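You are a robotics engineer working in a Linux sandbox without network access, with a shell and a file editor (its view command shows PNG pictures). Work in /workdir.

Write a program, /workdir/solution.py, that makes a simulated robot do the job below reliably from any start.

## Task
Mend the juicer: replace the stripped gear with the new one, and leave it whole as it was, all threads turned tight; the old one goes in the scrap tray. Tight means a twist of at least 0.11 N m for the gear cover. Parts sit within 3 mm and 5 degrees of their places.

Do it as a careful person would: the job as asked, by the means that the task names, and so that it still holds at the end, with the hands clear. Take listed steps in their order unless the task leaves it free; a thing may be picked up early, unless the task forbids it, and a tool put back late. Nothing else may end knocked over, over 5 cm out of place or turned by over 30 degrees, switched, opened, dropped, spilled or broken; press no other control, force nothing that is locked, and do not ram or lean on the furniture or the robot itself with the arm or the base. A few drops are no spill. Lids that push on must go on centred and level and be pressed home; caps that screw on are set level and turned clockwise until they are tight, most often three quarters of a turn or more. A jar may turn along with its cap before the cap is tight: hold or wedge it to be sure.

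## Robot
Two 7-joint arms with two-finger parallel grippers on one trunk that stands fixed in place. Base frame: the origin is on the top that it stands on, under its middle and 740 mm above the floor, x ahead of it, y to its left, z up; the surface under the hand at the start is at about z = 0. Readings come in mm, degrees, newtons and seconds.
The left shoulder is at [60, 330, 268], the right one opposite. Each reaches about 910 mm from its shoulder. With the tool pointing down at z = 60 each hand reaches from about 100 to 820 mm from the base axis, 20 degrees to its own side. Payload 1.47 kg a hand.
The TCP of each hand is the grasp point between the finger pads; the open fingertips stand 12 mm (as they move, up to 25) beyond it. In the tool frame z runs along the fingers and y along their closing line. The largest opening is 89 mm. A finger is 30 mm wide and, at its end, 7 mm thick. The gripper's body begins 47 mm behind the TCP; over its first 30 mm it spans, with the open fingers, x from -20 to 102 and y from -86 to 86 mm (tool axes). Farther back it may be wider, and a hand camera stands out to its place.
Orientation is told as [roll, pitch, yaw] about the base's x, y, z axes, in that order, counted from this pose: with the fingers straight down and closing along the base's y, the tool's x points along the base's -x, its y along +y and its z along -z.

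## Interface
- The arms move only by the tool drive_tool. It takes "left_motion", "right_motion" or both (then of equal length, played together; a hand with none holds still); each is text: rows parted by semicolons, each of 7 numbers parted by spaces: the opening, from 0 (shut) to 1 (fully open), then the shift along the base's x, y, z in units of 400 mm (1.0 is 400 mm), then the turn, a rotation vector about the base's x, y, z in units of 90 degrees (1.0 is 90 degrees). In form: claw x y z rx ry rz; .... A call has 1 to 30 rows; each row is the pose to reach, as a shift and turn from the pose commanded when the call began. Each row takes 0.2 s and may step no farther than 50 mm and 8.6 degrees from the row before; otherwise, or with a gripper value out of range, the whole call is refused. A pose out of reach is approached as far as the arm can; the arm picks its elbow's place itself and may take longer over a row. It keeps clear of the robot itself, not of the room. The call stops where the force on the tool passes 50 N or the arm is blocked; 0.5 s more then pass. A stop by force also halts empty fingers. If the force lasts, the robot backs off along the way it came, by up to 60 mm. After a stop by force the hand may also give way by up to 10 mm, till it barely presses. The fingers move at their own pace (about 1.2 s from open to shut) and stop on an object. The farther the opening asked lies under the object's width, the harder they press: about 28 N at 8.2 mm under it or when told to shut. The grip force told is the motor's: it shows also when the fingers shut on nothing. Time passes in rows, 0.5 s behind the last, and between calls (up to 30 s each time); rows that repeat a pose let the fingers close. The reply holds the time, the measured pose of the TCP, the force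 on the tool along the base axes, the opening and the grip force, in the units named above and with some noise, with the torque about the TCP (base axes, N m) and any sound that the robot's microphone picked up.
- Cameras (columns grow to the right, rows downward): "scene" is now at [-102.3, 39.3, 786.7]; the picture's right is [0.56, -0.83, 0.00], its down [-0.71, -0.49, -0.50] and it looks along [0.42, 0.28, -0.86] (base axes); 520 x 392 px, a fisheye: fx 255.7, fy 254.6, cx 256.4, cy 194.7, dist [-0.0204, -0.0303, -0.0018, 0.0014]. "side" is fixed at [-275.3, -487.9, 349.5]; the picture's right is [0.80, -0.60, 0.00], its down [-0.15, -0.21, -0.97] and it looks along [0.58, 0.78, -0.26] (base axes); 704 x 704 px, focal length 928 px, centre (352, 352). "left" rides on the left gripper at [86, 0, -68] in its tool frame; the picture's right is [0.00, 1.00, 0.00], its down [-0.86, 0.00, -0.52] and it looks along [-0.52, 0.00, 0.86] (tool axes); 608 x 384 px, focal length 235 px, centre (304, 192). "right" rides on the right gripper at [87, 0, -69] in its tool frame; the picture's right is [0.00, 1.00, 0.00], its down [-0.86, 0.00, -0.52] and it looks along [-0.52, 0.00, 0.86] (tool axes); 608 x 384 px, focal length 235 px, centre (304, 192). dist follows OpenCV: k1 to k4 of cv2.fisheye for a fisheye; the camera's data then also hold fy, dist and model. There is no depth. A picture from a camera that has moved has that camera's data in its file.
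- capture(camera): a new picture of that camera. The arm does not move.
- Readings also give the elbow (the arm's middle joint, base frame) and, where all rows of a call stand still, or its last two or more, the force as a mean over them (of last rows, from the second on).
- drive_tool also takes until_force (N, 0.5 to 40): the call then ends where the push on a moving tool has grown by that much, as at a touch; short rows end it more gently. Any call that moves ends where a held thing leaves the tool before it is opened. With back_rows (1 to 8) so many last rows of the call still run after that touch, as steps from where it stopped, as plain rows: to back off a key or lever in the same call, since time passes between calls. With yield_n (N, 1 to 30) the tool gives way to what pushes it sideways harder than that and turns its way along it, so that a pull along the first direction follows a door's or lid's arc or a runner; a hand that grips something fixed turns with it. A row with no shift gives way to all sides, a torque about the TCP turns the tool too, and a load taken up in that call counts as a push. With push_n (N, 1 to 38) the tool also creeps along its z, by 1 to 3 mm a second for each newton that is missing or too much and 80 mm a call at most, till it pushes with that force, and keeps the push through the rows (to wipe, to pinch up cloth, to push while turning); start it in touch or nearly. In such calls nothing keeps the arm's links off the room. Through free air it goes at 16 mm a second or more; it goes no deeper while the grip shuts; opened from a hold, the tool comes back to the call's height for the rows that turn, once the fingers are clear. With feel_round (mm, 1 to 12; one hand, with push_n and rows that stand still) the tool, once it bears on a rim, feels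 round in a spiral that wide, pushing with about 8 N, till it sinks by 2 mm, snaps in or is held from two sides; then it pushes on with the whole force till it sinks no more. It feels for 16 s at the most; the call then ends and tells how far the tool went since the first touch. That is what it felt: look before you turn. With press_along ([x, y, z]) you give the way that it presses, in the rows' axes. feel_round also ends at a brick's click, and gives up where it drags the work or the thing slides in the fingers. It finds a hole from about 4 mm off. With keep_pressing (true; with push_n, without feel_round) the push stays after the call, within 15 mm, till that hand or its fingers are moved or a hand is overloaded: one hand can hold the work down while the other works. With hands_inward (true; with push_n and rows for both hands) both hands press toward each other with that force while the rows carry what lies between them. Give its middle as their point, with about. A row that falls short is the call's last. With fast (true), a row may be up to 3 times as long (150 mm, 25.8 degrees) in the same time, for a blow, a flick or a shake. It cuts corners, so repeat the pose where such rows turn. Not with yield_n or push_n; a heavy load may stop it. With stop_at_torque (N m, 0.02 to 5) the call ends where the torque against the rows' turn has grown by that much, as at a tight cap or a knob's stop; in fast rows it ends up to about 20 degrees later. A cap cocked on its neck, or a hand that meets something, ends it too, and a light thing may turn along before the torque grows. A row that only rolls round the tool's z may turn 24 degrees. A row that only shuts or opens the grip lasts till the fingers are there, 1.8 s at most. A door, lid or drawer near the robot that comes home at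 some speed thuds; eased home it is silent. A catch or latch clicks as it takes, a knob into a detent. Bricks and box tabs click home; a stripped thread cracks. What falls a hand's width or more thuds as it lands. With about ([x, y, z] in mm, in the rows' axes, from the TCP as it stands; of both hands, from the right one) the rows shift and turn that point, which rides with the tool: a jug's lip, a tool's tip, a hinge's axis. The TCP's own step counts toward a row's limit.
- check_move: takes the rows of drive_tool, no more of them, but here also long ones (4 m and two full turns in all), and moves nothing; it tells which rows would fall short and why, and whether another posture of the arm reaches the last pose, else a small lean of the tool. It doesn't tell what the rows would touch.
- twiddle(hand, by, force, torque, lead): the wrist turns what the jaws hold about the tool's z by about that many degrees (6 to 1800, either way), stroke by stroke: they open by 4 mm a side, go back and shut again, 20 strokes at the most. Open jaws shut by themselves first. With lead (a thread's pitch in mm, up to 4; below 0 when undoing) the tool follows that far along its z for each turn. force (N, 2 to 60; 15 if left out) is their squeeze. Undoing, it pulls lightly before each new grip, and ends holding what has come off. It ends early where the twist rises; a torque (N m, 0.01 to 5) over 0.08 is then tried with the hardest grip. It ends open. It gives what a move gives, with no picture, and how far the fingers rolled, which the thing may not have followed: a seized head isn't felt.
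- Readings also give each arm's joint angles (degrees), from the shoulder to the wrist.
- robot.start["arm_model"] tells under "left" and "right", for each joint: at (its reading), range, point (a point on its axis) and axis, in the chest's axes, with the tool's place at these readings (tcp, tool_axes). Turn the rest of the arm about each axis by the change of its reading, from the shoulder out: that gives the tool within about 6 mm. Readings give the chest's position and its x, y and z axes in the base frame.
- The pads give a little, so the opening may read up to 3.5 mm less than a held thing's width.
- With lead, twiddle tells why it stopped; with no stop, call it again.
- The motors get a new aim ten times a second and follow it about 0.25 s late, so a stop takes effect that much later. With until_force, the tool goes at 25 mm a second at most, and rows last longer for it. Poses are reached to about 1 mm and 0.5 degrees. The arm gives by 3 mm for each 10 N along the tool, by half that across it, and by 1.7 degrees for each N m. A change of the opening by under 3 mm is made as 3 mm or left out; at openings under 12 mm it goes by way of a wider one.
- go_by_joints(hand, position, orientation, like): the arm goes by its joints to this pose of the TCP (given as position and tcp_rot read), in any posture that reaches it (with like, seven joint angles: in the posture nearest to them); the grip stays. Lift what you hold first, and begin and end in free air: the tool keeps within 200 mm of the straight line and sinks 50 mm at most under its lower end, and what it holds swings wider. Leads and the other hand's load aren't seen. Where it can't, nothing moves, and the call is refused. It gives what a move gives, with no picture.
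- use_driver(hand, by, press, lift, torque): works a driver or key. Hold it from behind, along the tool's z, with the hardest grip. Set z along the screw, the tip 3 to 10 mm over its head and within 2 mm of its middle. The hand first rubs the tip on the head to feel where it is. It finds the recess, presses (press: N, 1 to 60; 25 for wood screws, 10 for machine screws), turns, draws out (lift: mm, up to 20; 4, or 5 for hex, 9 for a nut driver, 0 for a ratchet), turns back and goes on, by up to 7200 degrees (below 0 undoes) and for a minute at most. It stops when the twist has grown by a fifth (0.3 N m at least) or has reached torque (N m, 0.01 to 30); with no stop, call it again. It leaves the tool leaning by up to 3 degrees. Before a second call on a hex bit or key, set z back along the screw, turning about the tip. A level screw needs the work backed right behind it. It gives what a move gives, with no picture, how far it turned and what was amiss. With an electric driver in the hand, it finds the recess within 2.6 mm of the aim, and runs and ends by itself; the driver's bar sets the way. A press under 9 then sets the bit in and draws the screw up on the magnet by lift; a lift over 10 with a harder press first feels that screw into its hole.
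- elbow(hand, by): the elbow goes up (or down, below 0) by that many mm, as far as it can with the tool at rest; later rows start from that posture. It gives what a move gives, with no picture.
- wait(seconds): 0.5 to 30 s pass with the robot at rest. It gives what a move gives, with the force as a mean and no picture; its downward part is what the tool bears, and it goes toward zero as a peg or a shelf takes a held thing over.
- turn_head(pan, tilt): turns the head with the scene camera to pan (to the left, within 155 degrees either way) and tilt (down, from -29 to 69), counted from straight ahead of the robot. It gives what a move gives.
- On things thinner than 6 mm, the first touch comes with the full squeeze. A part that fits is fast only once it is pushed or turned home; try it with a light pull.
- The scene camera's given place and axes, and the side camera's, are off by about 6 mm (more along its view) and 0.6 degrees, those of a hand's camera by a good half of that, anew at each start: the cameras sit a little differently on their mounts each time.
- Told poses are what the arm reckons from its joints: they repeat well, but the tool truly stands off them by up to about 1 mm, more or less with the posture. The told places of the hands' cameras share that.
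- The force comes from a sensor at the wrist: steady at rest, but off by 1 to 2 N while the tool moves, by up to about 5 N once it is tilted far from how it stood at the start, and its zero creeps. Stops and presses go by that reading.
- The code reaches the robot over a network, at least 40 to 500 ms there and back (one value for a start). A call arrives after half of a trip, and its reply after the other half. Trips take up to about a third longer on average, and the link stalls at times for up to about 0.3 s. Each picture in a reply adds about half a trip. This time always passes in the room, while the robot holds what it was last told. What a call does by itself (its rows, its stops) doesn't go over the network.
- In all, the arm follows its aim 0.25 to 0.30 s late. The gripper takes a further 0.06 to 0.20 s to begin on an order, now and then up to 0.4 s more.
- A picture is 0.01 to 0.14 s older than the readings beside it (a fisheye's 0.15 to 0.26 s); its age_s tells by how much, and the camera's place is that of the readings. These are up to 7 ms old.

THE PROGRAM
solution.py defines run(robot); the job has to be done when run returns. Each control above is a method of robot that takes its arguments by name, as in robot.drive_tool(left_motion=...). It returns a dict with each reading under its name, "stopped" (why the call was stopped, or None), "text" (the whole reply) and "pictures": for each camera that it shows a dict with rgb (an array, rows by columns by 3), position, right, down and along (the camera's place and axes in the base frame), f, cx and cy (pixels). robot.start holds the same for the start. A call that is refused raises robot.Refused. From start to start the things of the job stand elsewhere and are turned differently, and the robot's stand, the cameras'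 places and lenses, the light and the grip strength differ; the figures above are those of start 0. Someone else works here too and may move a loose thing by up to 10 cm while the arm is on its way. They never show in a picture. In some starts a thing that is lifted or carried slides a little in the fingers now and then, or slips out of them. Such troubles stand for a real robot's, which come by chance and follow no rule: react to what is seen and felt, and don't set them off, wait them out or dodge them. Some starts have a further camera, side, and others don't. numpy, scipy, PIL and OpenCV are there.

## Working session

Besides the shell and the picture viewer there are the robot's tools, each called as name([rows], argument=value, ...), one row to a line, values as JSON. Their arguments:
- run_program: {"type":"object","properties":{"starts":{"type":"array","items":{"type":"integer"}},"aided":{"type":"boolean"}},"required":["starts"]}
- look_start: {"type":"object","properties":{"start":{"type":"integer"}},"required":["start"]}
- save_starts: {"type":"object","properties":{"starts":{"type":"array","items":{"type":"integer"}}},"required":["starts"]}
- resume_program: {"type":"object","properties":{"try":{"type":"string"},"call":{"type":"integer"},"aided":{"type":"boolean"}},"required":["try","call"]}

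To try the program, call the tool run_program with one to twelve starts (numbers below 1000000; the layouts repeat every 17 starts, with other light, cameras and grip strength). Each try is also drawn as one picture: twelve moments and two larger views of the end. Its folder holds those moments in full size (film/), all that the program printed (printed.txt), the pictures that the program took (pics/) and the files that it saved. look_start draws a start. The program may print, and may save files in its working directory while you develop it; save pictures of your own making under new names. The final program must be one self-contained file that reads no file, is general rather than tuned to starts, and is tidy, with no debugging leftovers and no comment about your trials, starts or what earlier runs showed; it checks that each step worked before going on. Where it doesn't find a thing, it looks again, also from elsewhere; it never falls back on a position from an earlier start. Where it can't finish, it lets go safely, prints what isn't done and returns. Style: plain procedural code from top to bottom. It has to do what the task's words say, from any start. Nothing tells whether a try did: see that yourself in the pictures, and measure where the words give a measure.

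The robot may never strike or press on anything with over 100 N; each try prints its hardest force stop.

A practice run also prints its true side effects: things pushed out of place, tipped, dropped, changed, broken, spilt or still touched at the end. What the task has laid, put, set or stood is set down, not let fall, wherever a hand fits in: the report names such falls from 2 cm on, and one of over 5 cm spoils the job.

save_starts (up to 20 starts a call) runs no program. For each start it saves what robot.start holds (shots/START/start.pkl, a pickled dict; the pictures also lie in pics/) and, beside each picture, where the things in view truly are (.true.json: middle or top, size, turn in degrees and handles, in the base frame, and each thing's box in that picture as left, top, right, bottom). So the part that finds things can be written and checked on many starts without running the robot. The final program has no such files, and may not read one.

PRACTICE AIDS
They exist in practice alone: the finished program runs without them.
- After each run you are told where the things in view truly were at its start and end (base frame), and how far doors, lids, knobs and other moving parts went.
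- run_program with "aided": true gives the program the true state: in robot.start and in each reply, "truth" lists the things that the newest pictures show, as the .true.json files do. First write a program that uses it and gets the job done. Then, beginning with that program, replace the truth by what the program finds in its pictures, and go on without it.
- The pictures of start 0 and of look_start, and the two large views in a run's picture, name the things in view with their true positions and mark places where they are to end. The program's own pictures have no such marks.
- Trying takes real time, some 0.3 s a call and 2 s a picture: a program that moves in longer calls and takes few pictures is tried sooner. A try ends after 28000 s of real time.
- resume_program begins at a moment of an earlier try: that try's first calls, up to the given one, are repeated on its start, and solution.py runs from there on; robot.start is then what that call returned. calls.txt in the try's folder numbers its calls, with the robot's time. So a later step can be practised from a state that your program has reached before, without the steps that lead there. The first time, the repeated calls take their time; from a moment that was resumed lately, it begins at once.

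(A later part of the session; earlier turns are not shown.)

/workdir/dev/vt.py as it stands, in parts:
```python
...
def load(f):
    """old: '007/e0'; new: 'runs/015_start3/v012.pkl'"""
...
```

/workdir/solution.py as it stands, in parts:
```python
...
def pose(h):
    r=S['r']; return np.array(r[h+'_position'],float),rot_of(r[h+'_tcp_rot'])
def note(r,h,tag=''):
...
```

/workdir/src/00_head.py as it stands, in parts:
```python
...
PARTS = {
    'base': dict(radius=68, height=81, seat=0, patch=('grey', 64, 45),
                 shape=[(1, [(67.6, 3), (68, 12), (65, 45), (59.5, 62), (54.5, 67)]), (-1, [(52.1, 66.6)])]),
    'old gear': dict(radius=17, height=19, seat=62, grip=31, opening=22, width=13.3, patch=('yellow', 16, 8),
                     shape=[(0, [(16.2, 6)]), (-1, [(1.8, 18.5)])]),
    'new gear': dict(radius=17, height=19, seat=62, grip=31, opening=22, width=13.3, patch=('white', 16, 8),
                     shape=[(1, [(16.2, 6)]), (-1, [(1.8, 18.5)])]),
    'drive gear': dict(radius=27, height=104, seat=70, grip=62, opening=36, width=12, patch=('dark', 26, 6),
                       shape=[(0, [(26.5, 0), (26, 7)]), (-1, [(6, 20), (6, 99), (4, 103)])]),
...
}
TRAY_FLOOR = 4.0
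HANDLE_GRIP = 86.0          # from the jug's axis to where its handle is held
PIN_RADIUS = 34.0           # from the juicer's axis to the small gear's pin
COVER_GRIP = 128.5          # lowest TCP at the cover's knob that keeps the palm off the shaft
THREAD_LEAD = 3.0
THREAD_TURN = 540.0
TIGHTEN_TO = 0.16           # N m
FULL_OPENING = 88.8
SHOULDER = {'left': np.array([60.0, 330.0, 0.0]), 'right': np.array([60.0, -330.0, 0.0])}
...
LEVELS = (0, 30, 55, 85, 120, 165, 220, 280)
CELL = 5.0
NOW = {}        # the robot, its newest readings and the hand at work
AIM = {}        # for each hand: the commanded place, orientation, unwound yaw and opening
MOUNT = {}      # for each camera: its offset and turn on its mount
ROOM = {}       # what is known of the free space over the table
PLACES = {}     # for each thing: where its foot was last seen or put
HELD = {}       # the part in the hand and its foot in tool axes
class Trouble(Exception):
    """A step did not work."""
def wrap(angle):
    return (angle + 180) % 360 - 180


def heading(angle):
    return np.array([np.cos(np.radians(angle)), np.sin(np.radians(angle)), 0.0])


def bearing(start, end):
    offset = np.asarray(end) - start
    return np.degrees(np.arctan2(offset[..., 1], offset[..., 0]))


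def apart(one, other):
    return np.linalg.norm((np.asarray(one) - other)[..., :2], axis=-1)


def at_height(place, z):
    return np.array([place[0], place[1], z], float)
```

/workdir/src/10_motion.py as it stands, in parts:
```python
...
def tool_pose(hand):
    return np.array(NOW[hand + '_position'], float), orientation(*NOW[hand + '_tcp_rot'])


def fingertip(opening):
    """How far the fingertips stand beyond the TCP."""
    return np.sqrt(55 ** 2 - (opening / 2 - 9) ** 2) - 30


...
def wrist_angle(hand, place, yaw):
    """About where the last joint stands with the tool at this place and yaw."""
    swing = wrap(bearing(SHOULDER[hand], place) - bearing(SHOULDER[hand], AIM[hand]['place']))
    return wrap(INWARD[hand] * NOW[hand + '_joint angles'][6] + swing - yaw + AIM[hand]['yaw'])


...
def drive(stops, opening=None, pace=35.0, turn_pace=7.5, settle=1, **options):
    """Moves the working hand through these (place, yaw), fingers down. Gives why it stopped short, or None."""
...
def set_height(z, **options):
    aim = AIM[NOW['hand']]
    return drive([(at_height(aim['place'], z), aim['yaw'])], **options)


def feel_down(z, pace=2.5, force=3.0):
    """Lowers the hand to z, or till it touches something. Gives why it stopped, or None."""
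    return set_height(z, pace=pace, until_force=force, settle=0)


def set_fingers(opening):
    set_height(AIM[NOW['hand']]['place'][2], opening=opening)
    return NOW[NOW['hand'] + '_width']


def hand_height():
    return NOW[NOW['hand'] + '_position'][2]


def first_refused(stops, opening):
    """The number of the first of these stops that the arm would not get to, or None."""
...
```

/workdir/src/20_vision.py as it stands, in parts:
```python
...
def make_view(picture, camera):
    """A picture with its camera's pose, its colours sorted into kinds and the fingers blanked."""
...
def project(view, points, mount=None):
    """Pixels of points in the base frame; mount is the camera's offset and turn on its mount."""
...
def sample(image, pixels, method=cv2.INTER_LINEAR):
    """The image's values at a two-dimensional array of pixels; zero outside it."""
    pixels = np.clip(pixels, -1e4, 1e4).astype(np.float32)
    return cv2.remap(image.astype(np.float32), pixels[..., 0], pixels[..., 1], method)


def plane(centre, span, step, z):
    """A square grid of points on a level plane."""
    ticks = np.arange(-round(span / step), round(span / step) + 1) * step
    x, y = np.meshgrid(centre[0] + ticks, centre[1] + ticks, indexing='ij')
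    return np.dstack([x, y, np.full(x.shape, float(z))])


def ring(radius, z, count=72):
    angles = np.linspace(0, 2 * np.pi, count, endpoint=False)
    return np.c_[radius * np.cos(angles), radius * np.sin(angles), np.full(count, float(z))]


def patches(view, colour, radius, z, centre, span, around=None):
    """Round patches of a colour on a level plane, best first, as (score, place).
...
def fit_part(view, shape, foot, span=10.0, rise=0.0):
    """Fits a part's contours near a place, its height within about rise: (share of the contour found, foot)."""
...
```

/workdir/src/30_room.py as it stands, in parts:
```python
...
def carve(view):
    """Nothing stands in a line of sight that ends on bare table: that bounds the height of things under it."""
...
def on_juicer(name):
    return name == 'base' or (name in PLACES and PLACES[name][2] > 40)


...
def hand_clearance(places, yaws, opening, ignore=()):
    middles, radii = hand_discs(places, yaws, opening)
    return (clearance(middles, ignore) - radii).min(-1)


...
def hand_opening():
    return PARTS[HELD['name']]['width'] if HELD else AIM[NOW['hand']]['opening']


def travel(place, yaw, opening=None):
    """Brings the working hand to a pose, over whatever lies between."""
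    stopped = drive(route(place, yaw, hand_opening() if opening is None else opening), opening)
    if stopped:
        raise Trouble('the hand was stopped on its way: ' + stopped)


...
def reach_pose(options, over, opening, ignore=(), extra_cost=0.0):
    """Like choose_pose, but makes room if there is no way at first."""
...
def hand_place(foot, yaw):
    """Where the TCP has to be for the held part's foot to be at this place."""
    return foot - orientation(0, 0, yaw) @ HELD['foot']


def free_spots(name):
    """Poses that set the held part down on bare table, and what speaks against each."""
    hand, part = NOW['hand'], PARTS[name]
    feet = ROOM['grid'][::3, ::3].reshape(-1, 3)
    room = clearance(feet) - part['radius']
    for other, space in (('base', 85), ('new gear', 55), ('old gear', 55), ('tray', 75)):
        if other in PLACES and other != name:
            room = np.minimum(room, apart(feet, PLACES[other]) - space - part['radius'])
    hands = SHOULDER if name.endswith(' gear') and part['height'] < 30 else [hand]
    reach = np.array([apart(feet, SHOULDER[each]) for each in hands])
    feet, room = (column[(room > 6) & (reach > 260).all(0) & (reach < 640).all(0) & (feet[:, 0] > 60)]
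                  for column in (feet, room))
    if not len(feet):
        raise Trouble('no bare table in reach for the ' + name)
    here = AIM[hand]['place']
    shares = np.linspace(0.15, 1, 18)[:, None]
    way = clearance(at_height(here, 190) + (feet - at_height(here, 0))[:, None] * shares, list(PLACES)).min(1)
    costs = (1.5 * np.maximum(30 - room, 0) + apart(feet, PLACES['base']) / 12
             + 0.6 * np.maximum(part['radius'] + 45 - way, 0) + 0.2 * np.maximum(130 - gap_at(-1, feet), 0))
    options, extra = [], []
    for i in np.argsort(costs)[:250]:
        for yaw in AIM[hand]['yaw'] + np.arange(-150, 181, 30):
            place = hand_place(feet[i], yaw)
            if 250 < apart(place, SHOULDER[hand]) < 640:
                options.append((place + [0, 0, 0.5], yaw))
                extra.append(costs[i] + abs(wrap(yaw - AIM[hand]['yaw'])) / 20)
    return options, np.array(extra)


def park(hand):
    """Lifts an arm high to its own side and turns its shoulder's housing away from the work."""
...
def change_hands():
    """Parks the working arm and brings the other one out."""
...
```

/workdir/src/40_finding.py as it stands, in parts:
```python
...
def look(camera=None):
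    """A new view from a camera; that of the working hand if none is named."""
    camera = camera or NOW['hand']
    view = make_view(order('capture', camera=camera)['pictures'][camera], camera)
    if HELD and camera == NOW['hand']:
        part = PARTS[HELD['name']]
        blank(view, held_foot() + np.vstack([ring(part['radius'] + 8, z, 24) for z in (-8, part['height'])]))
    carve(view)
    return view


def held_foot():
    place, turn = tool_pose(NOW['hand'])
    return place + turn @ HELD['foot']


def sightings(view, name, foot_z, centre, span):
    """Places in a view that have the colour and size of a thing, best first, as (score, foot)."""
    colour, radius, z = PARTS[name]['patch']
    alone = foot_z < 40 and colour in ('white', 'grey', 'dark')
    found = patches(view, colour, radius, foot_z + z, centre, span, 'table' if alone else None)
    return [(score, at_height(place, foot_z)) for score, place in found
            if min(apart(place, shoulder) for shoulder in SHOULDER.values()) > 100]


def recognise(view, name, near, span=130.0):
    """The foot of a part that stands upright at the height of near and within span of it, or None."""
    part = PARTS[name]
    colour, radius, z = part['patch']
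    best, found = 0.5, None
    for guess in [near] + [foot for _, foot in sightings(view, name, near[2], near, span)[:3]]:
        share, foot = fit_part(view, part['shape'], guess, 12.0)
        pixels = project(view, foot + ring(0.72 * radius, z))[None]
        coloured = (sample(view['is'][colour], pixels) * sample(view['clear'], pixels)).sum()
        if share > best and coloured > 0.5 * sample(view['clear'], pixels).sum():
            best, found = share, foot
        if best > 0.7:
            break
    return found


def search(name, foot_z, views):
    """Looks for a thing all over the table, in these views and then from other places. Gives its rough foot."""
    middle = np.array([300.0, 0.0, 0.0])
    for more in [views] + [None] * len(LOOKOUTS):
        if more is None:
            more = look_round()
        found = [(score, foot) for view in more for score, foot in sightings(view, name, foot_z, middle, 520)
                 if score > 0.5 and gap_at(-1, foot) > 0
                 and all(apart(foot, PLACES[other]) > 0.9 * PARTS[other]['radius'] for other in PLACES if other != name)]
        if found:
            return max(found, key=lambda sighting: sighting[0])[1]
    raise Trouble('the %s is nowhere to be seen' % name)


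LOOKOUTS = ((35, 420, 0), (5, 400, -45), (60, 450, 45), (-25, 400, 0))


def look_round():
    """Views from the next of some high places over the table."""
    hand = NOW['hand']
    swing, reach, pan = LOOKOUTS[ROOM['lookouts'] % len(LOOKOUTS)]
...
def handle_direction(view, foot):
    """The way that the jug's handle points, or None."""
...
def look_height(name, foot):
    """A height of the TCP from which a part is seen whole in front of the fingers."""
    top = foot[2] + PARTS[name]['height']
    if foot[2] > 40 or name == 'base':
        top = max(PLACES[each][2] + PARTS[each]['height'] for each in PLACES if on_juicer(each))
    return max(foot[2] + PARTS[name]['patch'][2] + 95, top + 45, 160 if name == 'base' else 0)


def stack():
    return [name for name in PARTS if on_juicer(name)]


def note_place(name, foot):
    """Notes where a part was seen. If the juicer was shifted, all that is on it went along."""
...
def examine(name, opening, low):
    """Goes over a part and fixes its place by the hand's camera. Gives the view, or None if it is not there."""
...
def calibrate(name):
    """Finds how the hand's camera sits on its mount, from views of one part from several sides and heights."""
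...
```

```bash
cd /workdir; python - <<'E'
s=open('src/40_finding.py').read()
s=s.replace("""        if best > 0.7:
            break
    return found
""","""        if best > 0.7:
            break
    return gear_bore(view, found) if found is not None and name in SMALL_GEARS else found


def gear_bore(view, foot):
    \"\"\"A small gear's foot, made exact by the dark bore in its top.\"\"\"
    for _ in range(3):
        grid = plane(foot, 4, 0.25, foot[2] + BORE_HEIGHT)
        light = sample(view['rgb'].mean(2), project(view, grid))
        near = apart(grid, foot) < 3.6
        weights = np.maximum((light[near].min() + np.percentile(light[near], 70)) / 2 - light, 0) * near + 1e-9 * near
        foot = at_height((grid * weights[..., None]).sum((0, 1)) / weights.sum(), foot[2])
    return foot


def pin_direction(view, base):
    \"\"\"The way from the open juicer's axis to the small gear's pin, told by the brass pinion beside it; or None.\"\"\"
    found = [place for _, place in patches(view, 'yellow', 4.6, 65, base, 45) if abs(apart(place, base) - 33.4) < 3]
    if len(found) != 1:
        return None
    grid = plane(found[0], 7, 0.5, 65)
    brass = sample(view['is']['yellow'], project(view, grid)) * (apart(grid, found[0]) < 7)
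    return bearing(base, (grid * brass[..., None]).sum((0, 1)) / brass.sum()) - PINION_ANGLE
""")
s=s.replace("""    return [(score, at_height(place, foot_z)) for score, place in found
""","""    if name == 'jug' and foot_z > 40 and ('cone' not in PLACES or on_juicer('cone')):
        cones = [sample(view['is']['white'], project(view, place + ring(10, 19))[None]).mean() for _, place in found]
        found = sorted(((score * (0.4 + cone), place) for (score, place), cone in zip(found, cones)),
                       key=lambda sighting: -sighting[0])
    return [(score, at_height(place, foot_z)) for score, place in found
""")
s=s.replace("if score > 0.5 and gap_at","if score > 0.57 and gap_at")
s=s.replace("""    view = make_view(order('capture', camera=camera)['pictures'][camera], camera)
    if HELD and camera == NOW['hand']:
        part = PARTS[HELD['name']]
""","""    view = make_view(order('capture', camera=camera)['pictures'][camera], camera)
    if HELD and camera == NOW['hand']:
        part = PARTS[HELD['name']]
        view['whole'] = dict(view, clear=view['clear'].copy())
""")
open('src/40_finding.py','w').write(s)
s=open('src/00_head.py').read()
s=s.replace("TRAY_FLOOR = 4.0\n","SMALL_GEARS = ('old gear', 'new gear')\nTRAY_FLOOR = 4.0\nBORE_HEIGHT = 18.6\nPINION_ANGLE = 37.3         # round the juicer's axis from that pin to the motor's pinion\n")
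open('src/00_head.py','w').write(s)
s=open('src/30_room.py').read()
s=s.replace("hands = SHOULDER if name.endswith(' gear') and part['height'] < 30 else [hand]","hands = SHOULDER if name in SMALL_GEARS else [hand]")
open('src/30_room.py','w').write(s)
E
cat > src/50_job.py <<'E'


# ---------------------------------------------------------------- handling the parts

def grip_height(name):
    foot = PLACES[name]
    return max(foot[2] + PARTS[name]['grip'], COVER_GRIP if name == 'cover' and on_juicer(name) else 0)


def top_under_hand(name):
    return max(PLACES[each][2] + PARTS[each]['height'] for each in (stack() if on_juicer(name) else [name]))


def over_handle():
    """Brings the hand over the jug's handle, in line with it. Gives the TCP's place for the grip."""
    hand, opening = NOW['hand'], PARTS['jug']['opening']
    for _ in range(3):
        foot, handle = PLACES['jug'], ROOM['handle']
        place = at_height(foot + HANDLE_GRIP * heading(handle), grip_height('jug'))
        over = look_height('jug', foot)
        ignore = stack() if on_juicer('jug') else ['jug']
        _, yaw = reach_pose([(place, handle), (place, handle + 180)], over, opening, ignore, np.array([0, 15]))
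        inside = abs(wrap(yaw - handle)) < 90
        travel(at_height(foot + (50 if inside else 10) * heading(handle), over), yaw, opening)
        view = look()
        seen = recognise(view, 'jug', foot)
        direction = None if seen is None else handle_direction(view, seen)
        if direction is None:
            raise Trouble('the jug\'s handle is not to be seen')
        note_place('jug', seen)
        ROOM['handle'] = direction
        if abs(wrap(direction - handle)) < 8 and apart(seen, foot) < 20:
            return (at_height(seen + HANDLE_GRIP * heading(direction), place[2]),
                    AIM[hand]['yaw'] + wrap(direction - handle))
    raise Trouble('the jug does not stay in its place')


def grip(name):
    """Finds a part, comes down round it and shuts the fingers on it."""
    hand, part = NOW['hand'], PARTS[name]
    if name == 'jug':
        place, yaw = over_handle()
    else:
        if examine(name, part['opening'], grip_height(name)) is None:
            raise Trouble('the %s is not where it was' % name)
        place, yaw = at_height(PLACES[name], grip_height(name)), AIM[hand]['yaw']
    above = min(top_under_hand(name) + fingertip(part['opening']) + 6, AIM[hand]['place'][2])
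    drive([(at_height(place, AIM[hand]['place'][2]), yaw), (at_height(place, above), yaw)], part['opening'])
    if name in SMALL_GEARS:
        landed = feel_down(place[2] - 3, 2.0, 2.5)
        arrived = landed and hand_height() < place[2] + 3.5
    else:
        arrived = not feel_down(place[2], 5.0, 4.0)
    if not arrived:
        raise Trouble('the fingers met something on their way round the ' + name)
    shut_on(name)


def shut_on(name):
    width = set_fingers(0)
    if abs(width - PARTS[name]['width']) > 3.5:
        raise Trouble('the fingers did not shut on the ' + name)
    place, turn = tool_pose(NOW['hand'])
    HELD.update(name=name, foot=(PLACES[name] - place) @ turn * [1, 0, 1])


def check_hold():
    name = HELD['name']
    if abs(NOW[NOW['hand'] + '_width'] - PARTS[name]['width']) > 3.5:
        raise Trouble('the %s left the fingers' % name)


def lift():
    """Draws the held part straight up, off whatever it sits on."""
    name = HELD['name']
    below = [PLACES[each][2] + PARTS[each]['height'] for each in stack() if each != name] if on_juicer(name) else []
    stopped = set_height(max(below + [PLACES[name][2]]) + 14 + HELD['foot'][2], pace=12.0)
    check_hold()
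    if stopped:
        raise Trouble('the %s does not come up: %s' % (name, stopped))


def let_go(foot_z):
    """Opens the fingers round the part where it stands, and draws them up off it."""
    name = HELD['name']
    PLACES[name] = at_height(held_foot(), foot_z)
    if name == 'jug':
        ROOM['handle'] = bearing(PLACES[name], AIM[NOW['hand']]['place'])
    set_fingers(PARTS[name]['opening'])
    HELD.clear()
    set_height(look_height(name, PLACES[name]), pace=20.0)


def set_down(place, yaw, floor):
    """Carries the held part to a pose at which it stands on a level floor, and leaves it there."""
    name = HELD['name']
    travel(place + [0, 0, 18], yaw)
    check_hold()
    touched = feel_down(place[2] - 8)
    if not touched or hand_height() > place[2] + 11:
        raise Trouble('the %s did not come to stand' % name)
    let_go(floor)


def put_aside():
    options, costs = free_spots(HELD['name'])
    set_down(*reach_pose(options, options[0][0][2] + 60, hand_opening(), (), costs), 0.0)


def stroke_range(place, opening):
    """The yaws between which the hand can turn over the cover: the best stretch, half a turn at the most."""
    hand = NOW['hand']
    yaw = AIM[hand]['yaw']
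    ends = []
    for way in (-1, 1):
        turns = way * np.arange(15, 200, 15)
        turns = turns[abs(wrist_angle(hand, place, yaw) - turns) < 168]
        stops = [(place, yaw)] + [(place, yaw + turn) for turn in turns]
        refused = first_refused(stops, opening)
        turns = np.r_[0, turns][:None if refused is None else max(refused - 1, 1)]
        gaps = hand_clearance(np.tile(place, (len(turns), 1)), yaw + turns, opening, stack())
        tight = np.flatnonzero(gaps < min(8, gaps[0] - 2))
        ends.append(turns[tight[0] - 1] if len(tight) else turns[-1])
    middle = np.clip(wrist_angle(hand, place, yaw), ends[0], ends[1])
    start = max(ends[0], min(middle - 97.5, ends[1] - 195))
    end = min(ends[1], start + 195)
    if end - start < 30:
        raise Trouble('there is no room to turn the cover')
    return yaw + start, yaw + end


def regrip_cover(yaw):
    """Opens the fingers, turns the hand to this yaw and shuts them on the cover's knob again, centred."""
    hand, opening = NOW['hand'], PARTS['cover']['opening']
    if HELD:
        PLACES['cover'] = held_foot()
        set_fingers(opening)
        HELD.clear()
    height = max(COVER_GRIP, PLACES['cover'][2] + PARTS['cover']['grip'] - 2)
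    drive([(at_height(AIM[hand]['place'], height), AIM[hand]['yaw'])], settle=0)
    if drive([(AIM[hand]['place'], yaw)], turn_pace=22.0):
        raise Trouble('the hand cannot turn over the cover')
    share, foot = fit_part(look(), PARTS['cover']['shape'], PLACES['cover'], 6.0, 2.0)
    if share < 0.5:
        raise Trouble('the cover is not under the hand')
    note_place('cover', foot)
    drive([(at_height(foot, height), yaw)])
    shut_on('cover')


def unscrew():
    """Turns the gripped cover back, stroke by stroke, till a light pull takes it off."""
    hand = NOW['hand']
    start, end = stroke_range(AIM[hand]['place'], PARTS['cover']['opening'])
    while ROOM['undone'] < THREAD_TURN + 400:
        if ROOM['undone'] > THREAD_TURN:
            height = AIM[hand]['place'][2]
            if not set_height(height + 6, pace=1.0, until_force=3.0) and NOW[hand + '_force'][2] > -3:
                return
            set_height(height)
        if end - AIM[hand]['yaw'] < 0.8 * (end - start):
            regrip_cover(start)
        place, yaw = AIM[hand]['place'], AIM[hand]['yaw']
        stroke = min(end - yaw, max(THREAD_TURN + 25 - ROOM['undone'], 90))
        stopped = drive([(place + [0, 0, THREAD_LEAD * stroke / 360], yaw + stroke)], stop_at_torque=0.8)
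        ROOM['undone'] += AIM[hand]['yaw'] - yaw
        check_hold()
        if stopped:
            raise Trouble('the cover does not turn: ' + stopped)
    raise Trouble('the cover does not come off')


def screw_tight():
    """Turns the cover, which rests on its thread, stroke by stroke till the twist is that of a tight one."""
    hand = NOW['hand']
    start, end = stroke_range(AIM[hand]['place'], PARTS['cover']['opening'])
    turned = 0.0
    while turned < THREAD_TURN + 450:
        if AIM[hand]['yaw'] - start < 0.3 * (end - start):
            regrip_cover(end)
        yaw, loose = AIM[hand]['yaw'], NOW[hand + '_moment'][2]
        near = turned + yaw - start > THREAD_TURN - 60
        stopped = drive([(AIM[hand]['place'], start)], turn_pace=4.0 if near else 7.5, settle=0,
                        push_n=4.0, stop_at_torque=TIGHTEN_TO)
        turned += yaw - AIM[hand]['yaw']
        check_hold()
        if stopped:
            twist = NOW[hand + '_moment'][2] - loose
            if turned < THREAD_TURN - 120:
                raise Trouble('the cover jams before it is home')
            return twist
    raise Trouble('the cover does not get tight')


def top_of_juicer():
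    """The uppermost wide part of the juicer: the one by which it is found."""
    return next(name for name in ('jug', 'cover', 'base') if on_juicer(name) and name != HELD.get('name'))


def seat_of(name):
    """Where a part's foot belongs."""
    axis = PLACES['base' if name == 'jug' and not on_juicer('cover') else top_of_juicer()]
    if name == 'new gear':
        axis = axis + PIN_RADIUS * heading(ROOM['pin'])
    return at_height(axis, PARTS[name]['seat'] + (THREAD_LEAD * THREAD_TURN / 360 if name == 'cover' else 0))


def look_at_seat(yaw, over):
    """With a part in the hand, makes sure of where the juicer stands."""
    top = top_of_juicer()
    for _ in range(2):
        foot = PLACES[top]
        travel(at_height(foot + 60 * heading(yaw), over), yaw)
        check_hold()
        view = look()
        seen = recognise(view, top, foot)
        if seen is None:
            return
        note_place(top, seen)
        if apart(seen, foot) < 15:
            return


def bring_to_seat():
    """Carries the held part to the juicer and lowers it home over its pin or shaft."""
    hand, name = NOW['hand'], HELD['name']
    top = max(PLACES[each][2] + PARTS[each]['height'] for each in stack())
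    over = top + 14 + HELD['foot'][2]
    if name == 'jug':
        yaws = [ROOM['pin'] + (0 if HELD['foot'][0] > 0 else 180)]
    else:
        yaws = ROOM['yaws']['base'] + np.arange(0, 360, 15)
    costs = np.array([abs(wrap(yaw - yaws[0])) / 25 + 3 * (i > 0) for i, yaw in enumerate(yaws)])
    _, yaw = reach_pose([(hand_place(seat_of(name), yaw), yaw) for yaw in yaws], over, hand_opening(), stack(), costs)
    if name != 'jug':
        look_at_seat(yaw, max(over, look_height(top_of_juicer(), PLACES[top_of_juicer()])))
    place = hand_place(seat_of(name), yaw)
    travel(at_height(place, over), yaw)
    check_hold()
    for _ in range(3):
        touched = feel_down(place[2] - 6)
        check_hold()
        if touched and hand_height() < place[2] + 6:
            return
        if not touched:
            break
        aim = AIM[hand]
        drive([(aim['place'], aim['yaw'])], feel_round=4.0, push_n=6.0)
        check_hold()
        if hand_height() < place[2] + 4:
            return
    raise Trouble('the %s does not go home' % name)


def take_off(name):
    grip(name)
    if name == 'cover':
        unscrew()
    lift()
    if name == 'old gear':
        into_tray()
    else:
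        put_aside()
        if examine(name, PARTS[name]['opening'], grip_height(name)) is None:
            raise Trouble('the %s does not stand where it was put' % name)


def into_tray():
    hand = NOW['hand']
    yaws = AIM[hand]['yaw'] + np.arange(-165, 181, 15)
    for _ in range(3):
        floor = at_height(PLACES['tray'], TRAY_FLOOR)
        place, yaw = reach_pose([(hand_place(floor, yaw), yaw) for yaw in yaws], 170, hand_opening(), ['tray'],
                                abs(wrap(yaws - yaws[0] - 165)) / 25)
        travel(at_height(place + 25 * heading(yaw), 170), yaw)
        check_hold()
        found = sightings(look(), 'tray', 0, floor, 160)
        PLACES['tray'] = found[0][1] if found and found[0][0] > 0.57 else search('tray', 0, [look('scene')])
        if apart(PLACES['tray'], floor) < 30:
            break
    set_down(hand_place(at_height(PLACES['tray'], TRAY_FLOOR), yaw), yaw, TRAY_FLOOR)


def put_on(name):
    grip(name)
    lift()
    bring_to_seat()
    if name == 'cover':
        PLACES['cover'] = held_foot()
        screw_tight()
    let_go(PARTS[name]['seat'])
    if examine(name, PARTS[name]['opening'], grip_height(name)) is None:
        raise Trouble('the %s does not sit right' % name)


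def awkwardness(hand, place):
    reach = apart(place, SHOULDER[hand])
    return max(320 - reach, 0) + 4 * max(reach - 645, 0) + abs(reach - 480) / 50


def can_fetch(hand, place):
    return 180 < apart(place, SHOULDER[hand]) < 690


def survey(robot):
    """Finds the juicer, the new gear and the tray, picks the hand for the job and parks the other one."""
    views = [make_view(robot.start['pictures'][camera], camera) for camera in ('scene', 'left', 'right')]
    for view in views:
        carve(view)
    NOW['hand'] = min(SHOULDER, key=lambda hand: abs(AIM[hand]['place'][1]))
    juicer = search('jug', PARTS['jug']['seat'], views)
    for name in ('base', 'drive gear', 'cover', 'jug', 'cone'):
        PLACES[name] = at_height(juicer, PARTS[name]['seat'])
    ROOM['known'].append((juicer, 85))
    NOW['hand'] = min(SHOULDER, key=lambda hand: awkwardness(hand, juicer))
    park('left' if NOW['hand'] == 'right' else 'right')
    views.append(look('scene'))
    if not calibrate('jug'):
        raise Trouble('the juicer is not to be made out from close by')
    for name in stack():
        PLACES[name] = at_height(PLACES['jug'], PARTS[name]['seat'])
    views = views[-1:] + [look()]
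    ROOM['handle'] = handle_direction(views[-1], PLACES['jug'])
    for name in ('new gear', 'tray'):
        PLACES[name] = search(name, 0, views)
        ROOM['known'].append((PLACES[name], PARTS[name]['radius'] + 12))
    ROOM.pop('gaps', None)


def open_base():
    view = examine('base', 22, 93)
    found = sightings(view, 'old gear', 62, PLACES['base'], 50)
    PLACES['old gear'] = recognise(view, 'old gear', found[0][1], 10)
    ROOM['pin'] = bearing(PLACES['base'], PLACES['old gear'])


def mend(robot):
    survey(robot)
    if not can_fetch(NOW['hand'], PLACES['new gear']):
        change_hands()
        calibrate('new gear')
        grip('new gear')
        lift()
        put_aside()
        change_hands()
    for name in ('cone', 'jug', 'cover', 'drive gear'):
        take_off(name)
    open_base()
    take_off('old gear')
    for name in ('new gear', 'drive gear', 'cover', 'jug', 'cone'):
        put_on(name)


def run(robot):
    for table in (NOW, AIM, ROOM, PLACES, HELD):
        table.clear()
    NOW.update(robot.start, robot=robot)
    MOUNT.update({camera: np.zeros(6) for camera in ('scene', 'left', 'right')})
    for hand in SHOULDER:
        place, turn = tool_pose(hand)
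        AIM[hand] = dict(place=place, turn=turn, yaw=NOW[hand + '_tcp_rot'][2], opening=FULL_OPENING)
    grid = plane((250, 0), 800, CELL, 0)
    ROOM.update(grid=grid, top=np.full(grid.shape[:2], float(LEVELS[-1])), known=[], yaws={}, lookouts=0, undone=0.0)
    try:
        mend(robot)
    except Trouble as trouble:
        print('Not done:', trouble)
E
cat > dev/hooks.py <<'E'


# ================= development hooks =================
import pickle, time, traceback, sys
DEV = dict(n=0, calls=0, log=open('log.txt', 'w'), truth={}, depth=0, stack=[], cpu=0)
TRUE = {'base': 'juicer base', 'old gear': 'stripped gear', 'new gear': 'new gear', 'drive gear': 'drive gear', 'cover': 'gear cover', 'jug': 'strainer', 'cone': 'juicing cone', 'tray': 'scrap tray'}
def dlog(*a):
    print(*a, file=DEV['log']); DEV['log'].flush()
def fmt(x):
    if isinstance(x, dict): return '{..}'
    if isinstance(x, np.ndarray): return '[' + ' '.join('%.1f' % v for v in x.ravel()[:6]) + ']'
    if isinstance(x, (float, np.floating)): return '%.2f' % x
    if isinstance(x, (list, tuple)): return '(' + ' '.join(fmt(v) for v in x[:4]) + ')'
    return str(x)[:70]
_order = order
def order(control, **kw):
    r = _order(control, **kw); DEV['calls'] += 1
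    DEV['last'] = r
    if 'clock' in r: DEV['clock'] = r['clock']
    h = NOW.get('hand') or 'right'
    ex = [l for l in r['text'].split('\n') if not l.startswith(('left_', 'right_', 'clock', 'chest', 'head')) and 'joints allow' not in l and 'as much as was asked' not in l]
    opts = {k: (v if not isinstance(v, str) or len(v) < 12 else v.count(';') + 1) for k, v in kw.items()}
    if control in ('capture', 'check_move'):
        dlog('   ' * DEV['depth'] + '#%d %s' % (DEV['calls'], control), ' | '.join(ex)[:200] if control != 'capture' else 'v%03d' % DEV['n'])
    else:
        dlog('   ' * DEV['depth'] + '#%d t%.1f %s' % (DEV['calls'], DEV['clock'], control[:5]), fmt(list(opts.items())), NOW[h + '_position'], NOW[h + '_tcp_rot'], 'F', NOW[h + '_force'], 'M', NOW[h + '_moment'], 'w', NOW[h + '_width'], 'J7', NOW[h + '_joint angles'][6], ' | '.join(ex)[:260])
    for t in r.get('truth') or []:
        if 'centre' not in t: continue
        key = t['name']
        if key in TRUE.values() or key == 'juice jug' or 'gear' in key and 'planet' not in key and key not in ('ring gear', 'gear board'):
            old = DEV['truth'].get(key); now = (np.array(t['centre']), t['tilt'], t['yaw'], t['foot_top_z'][0])
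            held = TRUE.get(HELD.get('name')) == key or (HELD.get('name') == 'jug' and key == 'juice jug')
            if held and control == 'drive_tool':
                p, R = tool_pose(h); dlog('   ' * DEV['depth'] + '      H', key, 'in tool', fmt((now[0] - p) @ R), 'tilt', t['tilt'], 'footz', now[3])
            elif not held and (old is None or np.linalg.norm(now[0] - old[0]) > 1.5 or abs(now[1] - old[1]) > 1 or abs(wrap(now[2] - old[2])) > 3):
                dlog('   ' * DEV['depth'] + '      T', key, fmt(now[0]), 'tilt', t['tilt'], 'yaw', t['yaw'], 'footz', now[3], '' if old is None else 'moved %.0f' % np.linalg.norm(now[0] - old[0]))
            else: continue
            DEV['truth'][key] = now
    if control == 'capture':
        cam = kw['camera']
        pickle.dump(dict(pic=r['pictures'][cam], camera=cam, truth=r.get('truth'), mount=MOUNT[cam].copy(), places={k: v.copy() for k, v in PLACES.items()}, held=dict(HELD), stack=list(DEV['stack']), handle=ROOM.get('handle'), pin=ROOM.get('pin'),
                         now={k: v for k, v in NOW.items() if k.startswith(('left_', 'right_', 'head', 'hand'))}), open('v%03d.pkl' % DEV['n'], 'wb'))
        DEV['n'] += 1
    return r
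def traced(name, loud=False, quiet=False):
    f = globals().get(name)
    if f is None: return
    def g(*a, **k):
        label = name + ' ' + ' '.join(fmt(x) for x in a if isinstance(x, (str, float, int, np.ndarray)))
        if not quiet: dlog('   ' * DEV['depth'] + '> ' + label)
        DEV['depth'] += 1; DEV['stack'].append(label)
        try:
            out = f(*a, **k)
        except BaseException as e:
            if not getattr(e, 'told', 0):
                e.told = 1; dlog('   ' * DEV['depth'] + '!! ' + repr(e)); print('t%.0f #%d' % (DEV.get('clock', 0), DEV['calls']), '!!', '/'.join(s.split(' [')[0].strip() for s in DEV['stack'])[-90:], str(e)[:110])
            raise
        finally:
            DEV['depth'] -= 1; DEV['stack'].pop()
        extra = ''
        if name == 'recognise' and out is not None:
            t = [t for t in DEV['last'].get('truth') or [] if t['name'] == TRUE[a[1]]]
            if t: extra = 'err ' + fmt(out[:2] - t[0]['centre'][:2])
        if name == 'calibrate': extra = fmt(MOUNT[NOW['hand']])
        if out is not None or quiet: dlog('   ' * DEV['depth'] + '< ' + label + ' = ' + fmt(out), extra)
        return out
    globals()[name] = g
for n in 'survey park change_hands calibrate take_off put_on grip lift put_aside set_down let_go unscrew screw_tight regrip_cover into_tray bring_to_seat look_at_seat examine search over_handle open_base clear_the_way look_round stroke_range recover find_again stand_up set_free measure_held'.split(): traced(n)
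for n in 'recognise fit_part handle_direction pin_direction'.split(): traced(n, quiet=True)
_run = run
def run(robot):
    t = time.time(); DEV['clock'] = 0
    try: _run(robot)
    except Exception: print(traceback.format_exc()[-700:]); dlog(traceback.format_exc())
    pickle.dump(ROOM.get('top'), open('top.pkl', 'wb'))
    print('end', DEV['calls'], 'calls', DEV['n'], 'pics', round(time.time() - t), 's real; cpu', round(time.process_time()))
E
cat > build.sh <<'E'
#!/bin/bash
cd /workdir; cat src/*.py > solution.py; [ "$1" = final ] || cat dev/hooks.py >> solution.py; python -m pyflakes solution.py 2>/dev/null | head; python -c "import ast;ast.parse(open('solution.py').read())"; wc -l solution.py
E
chmod +x build.sh; ./build.sh; grep -h '"name"' -o -r runs/007_start0 --include=*.json | head -1; python - <<'E'
import pickle
print([t['name'] for t in pickle.load(open('/workdir/runs/007_start0/e2.pkl','rb'))['truth']])
E
```

```text
1279 solution.py
['juicer base', 'new gear', 'drive gear', 'juice jug', 'strainer', 'juicing cone', 'gear cover', 'stripped gear', 'press scrap', 'scrap tray', 'juicer leaflet', 'ring gear']
```

run_program(starts=[0,16,5], aided=true)

```text
start 0: the program ran to its end; ended at 121 s after 80 calls; force stops 0; side effects: press drive is still touched; picture: runs/015_start0/film.png
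truly, at the start (base frame, mm): juicer base middle [310.0, 192.0, 40.0], turned -115.0 degrees; new gear middle [165.0, 159.0, 10.0], turned -47.0 degrees; juice jug middle [306.0, 182.0, 115.0], turned -115.0 degrees; strainer middle [310.0, 192.0, 147.0], turned -115.0 degrees; juicing cone middle [310.0, 192.0, 165.0], turned -115.0 degrees; gear cover middle [310.0, 192.0, 87.0], turned -115.0 degrees; press scrap top [185.0, -50.0, 4.0], turned -90.0 degrees; juicer leaflet middle [464.0, 534.0, 133.0], turned -85.0 degrees; scrap tray middle [185.0, -50.0, 13.0], turned -90.0 degrees; ring gear middle [220.0, -200.0, 29.0], turned -90.0 degrees
truly, at the end (base frame, mm): juicer base middle [310.0, 192.0, 40.0], turned -115.0 degrees; new gear middle [165.0, 159.0, 10.0], turned -47.0 degrees; drive gear middle [311.0, 192.0, 122.0], turned -115.0 degrees; juice jug middle [360.0, -30.0, 26.0], turned -115.0 degrees; strainer middle [364.0, -20.0, 58.0], turned -115.0 degrees; juicing cone middle [425.0, 85.0, 26.0], turned -146.0 degrees; gear cover middle [310.0, 192.0, 91.0], turned 85.0 degrees; press scrap top [185.0, -50.0, 4.0], turned -90.0 degrees; scrap tray middle [185.0, -50.0, 13.0], turned -90.0 degrees; juicer leaflet middle [464.0, 534.0, 133.0], turned -85.0 degrees; ring gear middle [220.0, -200.0, 29.0], turned -90.0 degrees
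t121 #80 !! take_off cover/lift the cover left the fingers
Not done: the cover left the fingers
end 80 calls 16 pics 194 s real; cpu 5

start 16: the program ran to its end; ended at 197 s after 122 calls; force stops 0; side effects: none; picture: runs/015_start16/film.png
truly, at the start (base frame, mm): juicer base middle [133.0, 186.0, 40.0], turned -30.0 degrees; new gear middle [271.0, -18.0, 10.0], turned -83.0 degrees; juice jug middle [142.0, 181.0, 115.0], turned -30.0 degrees; strainer middle [133.0, 186.0, 147.0], turned -30.0 degrees; juicing cone middle [133.0, 186.0, 165.0], turned -30.0 degrees; gear cover middle [133.0, 186.0, 87.0], turned -30.0 degrees; press scrap top [342.0, 130.0, 4.0], turned -73.0 degrees; scrap tray middle [342.0, 130.0, 13.0], turned -73.0 degrees; nylon planet gear middle [467.0, 424.0, 19.0], turned 45.0 degrees; steel planet gear middle [502.0, 460.0, 19.0], turned 45.0 degrees; planet carrier middle [421.0, 371.0, 23.0], turned 45.0 degrees; nylon planet gear middle [502.0, 389.0, 19.0], turned 45.0 degrees; steel planet gear middle [537.0, 424.0, 19.0], turned 45.0 degrees; gear board middle [474.0, 361.0, 12.0], turned 135.0 degrees; drill leaflet middle [411.0, 749.0, 133.0], turned 45.0 degrees; drill nose middle [651.0, 509.0, 67.0], turned 45.0 degrees
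truly, at the end (base frame, mm): juicer base middle [133.0, 186.0, 40.0], turned -30.0 degrees; new gear middle [271.0, -18.0, 10.0], turned -83.0 degrees; drive gear middle [155.0, 40.0, 52.0], turned -30.0 degrees; juice jug middle [150.0, -85.0, 26.0], turned -31.0 degrees; strainer middle [140.0, -80.0, 58.0], turned -31.0 degrees; juicing cone middle [245.0, 280.0, 26.0], turned -31.0 degrees; gear cover middle [516.0, 115.0, 25.0], turned 176.0 degrees; stripped gear middle [162.0, 169.0, 72.0], turned -30.0 degrees; press scrap top [342.0, 130.0, 4.0], turned -73.0 degrees; scrap tray middle [342.0, 130.0, 13.0], turned -73.0 degrees; ring gear middle [410.0, 297.0, 29.0], turned 45.0 degrees; juicer leaflet middle [-234.0, 13.0, 133.0], turned 50.0 degrees; wear plate middle [484.0, 308.0, 23.0], turned 45.0 degrees; planet carrier middle [421.0, 371.0, 23.0], turned 45.0 degrees
t197 #122 !! take_off drive gear the drive gear does not stand where it was put
Not done: the drive gear does not stand where it was put
end 122 calls 27 pics 304 s real; cpu 8

start 5: the program ran to its end; ended at 27 s after 20 calls; force stops 0; side effects: none; picture: runs/015_start5/film.png
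truly, at the start (base frame, mm): juicer base middle [335.0, -194.0, 40.0], turned 77.0 degrees; new gear middle [284.0, -51.0, 10.0], turned 12.0 degrees; juice jug middle [338.0, -184.0, 115.0], turned 77.0 degrees; strainer middle [335.0, -194.0, 147.0], turned 77.0 degrees; juicing cone middle [335.0, -194.0, 165.0], turned 77.0 degrees; gear cover middle [335.0, -194.0, 87.0], turned 77.0 degrees; press scrap top [148.0, -77.0, 4.0], turned -136.0 degrees; juicer leaflet middle [246.0, -584.0, 133.0], turned 124.0 degrees
truly, at the end (base frame, mm): juicer base middle [335.0, -194.0, 40.0], turned 77.0 degrees; new gear middle [284.0, -51.0, 10.0], turned 12.0 degrees; juice jug middle [338.0, -184.0, 115.0], turned 77.0 degrees; strainer middle [335.0, -194.0, 147.0], turned 77.0 degrees; juicing cone middle [335.0, -194.0, 165.0], turned 77.0 degrees; gear cover middle [335.0, -194.0, 87.0], turned 77.0 degrees; press scrap top [148.0, -77.0, 4.0], turned -136.0 degrees; scrap tray middle [148.0, -77.0, 13.0], turned -136.0 degrees
t26 #20 !! take_off cone/grip cone the cone is not where it was
Not done: the cone is not where it was
end 20 calls 10 pics 40 s real; cpu 3
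```

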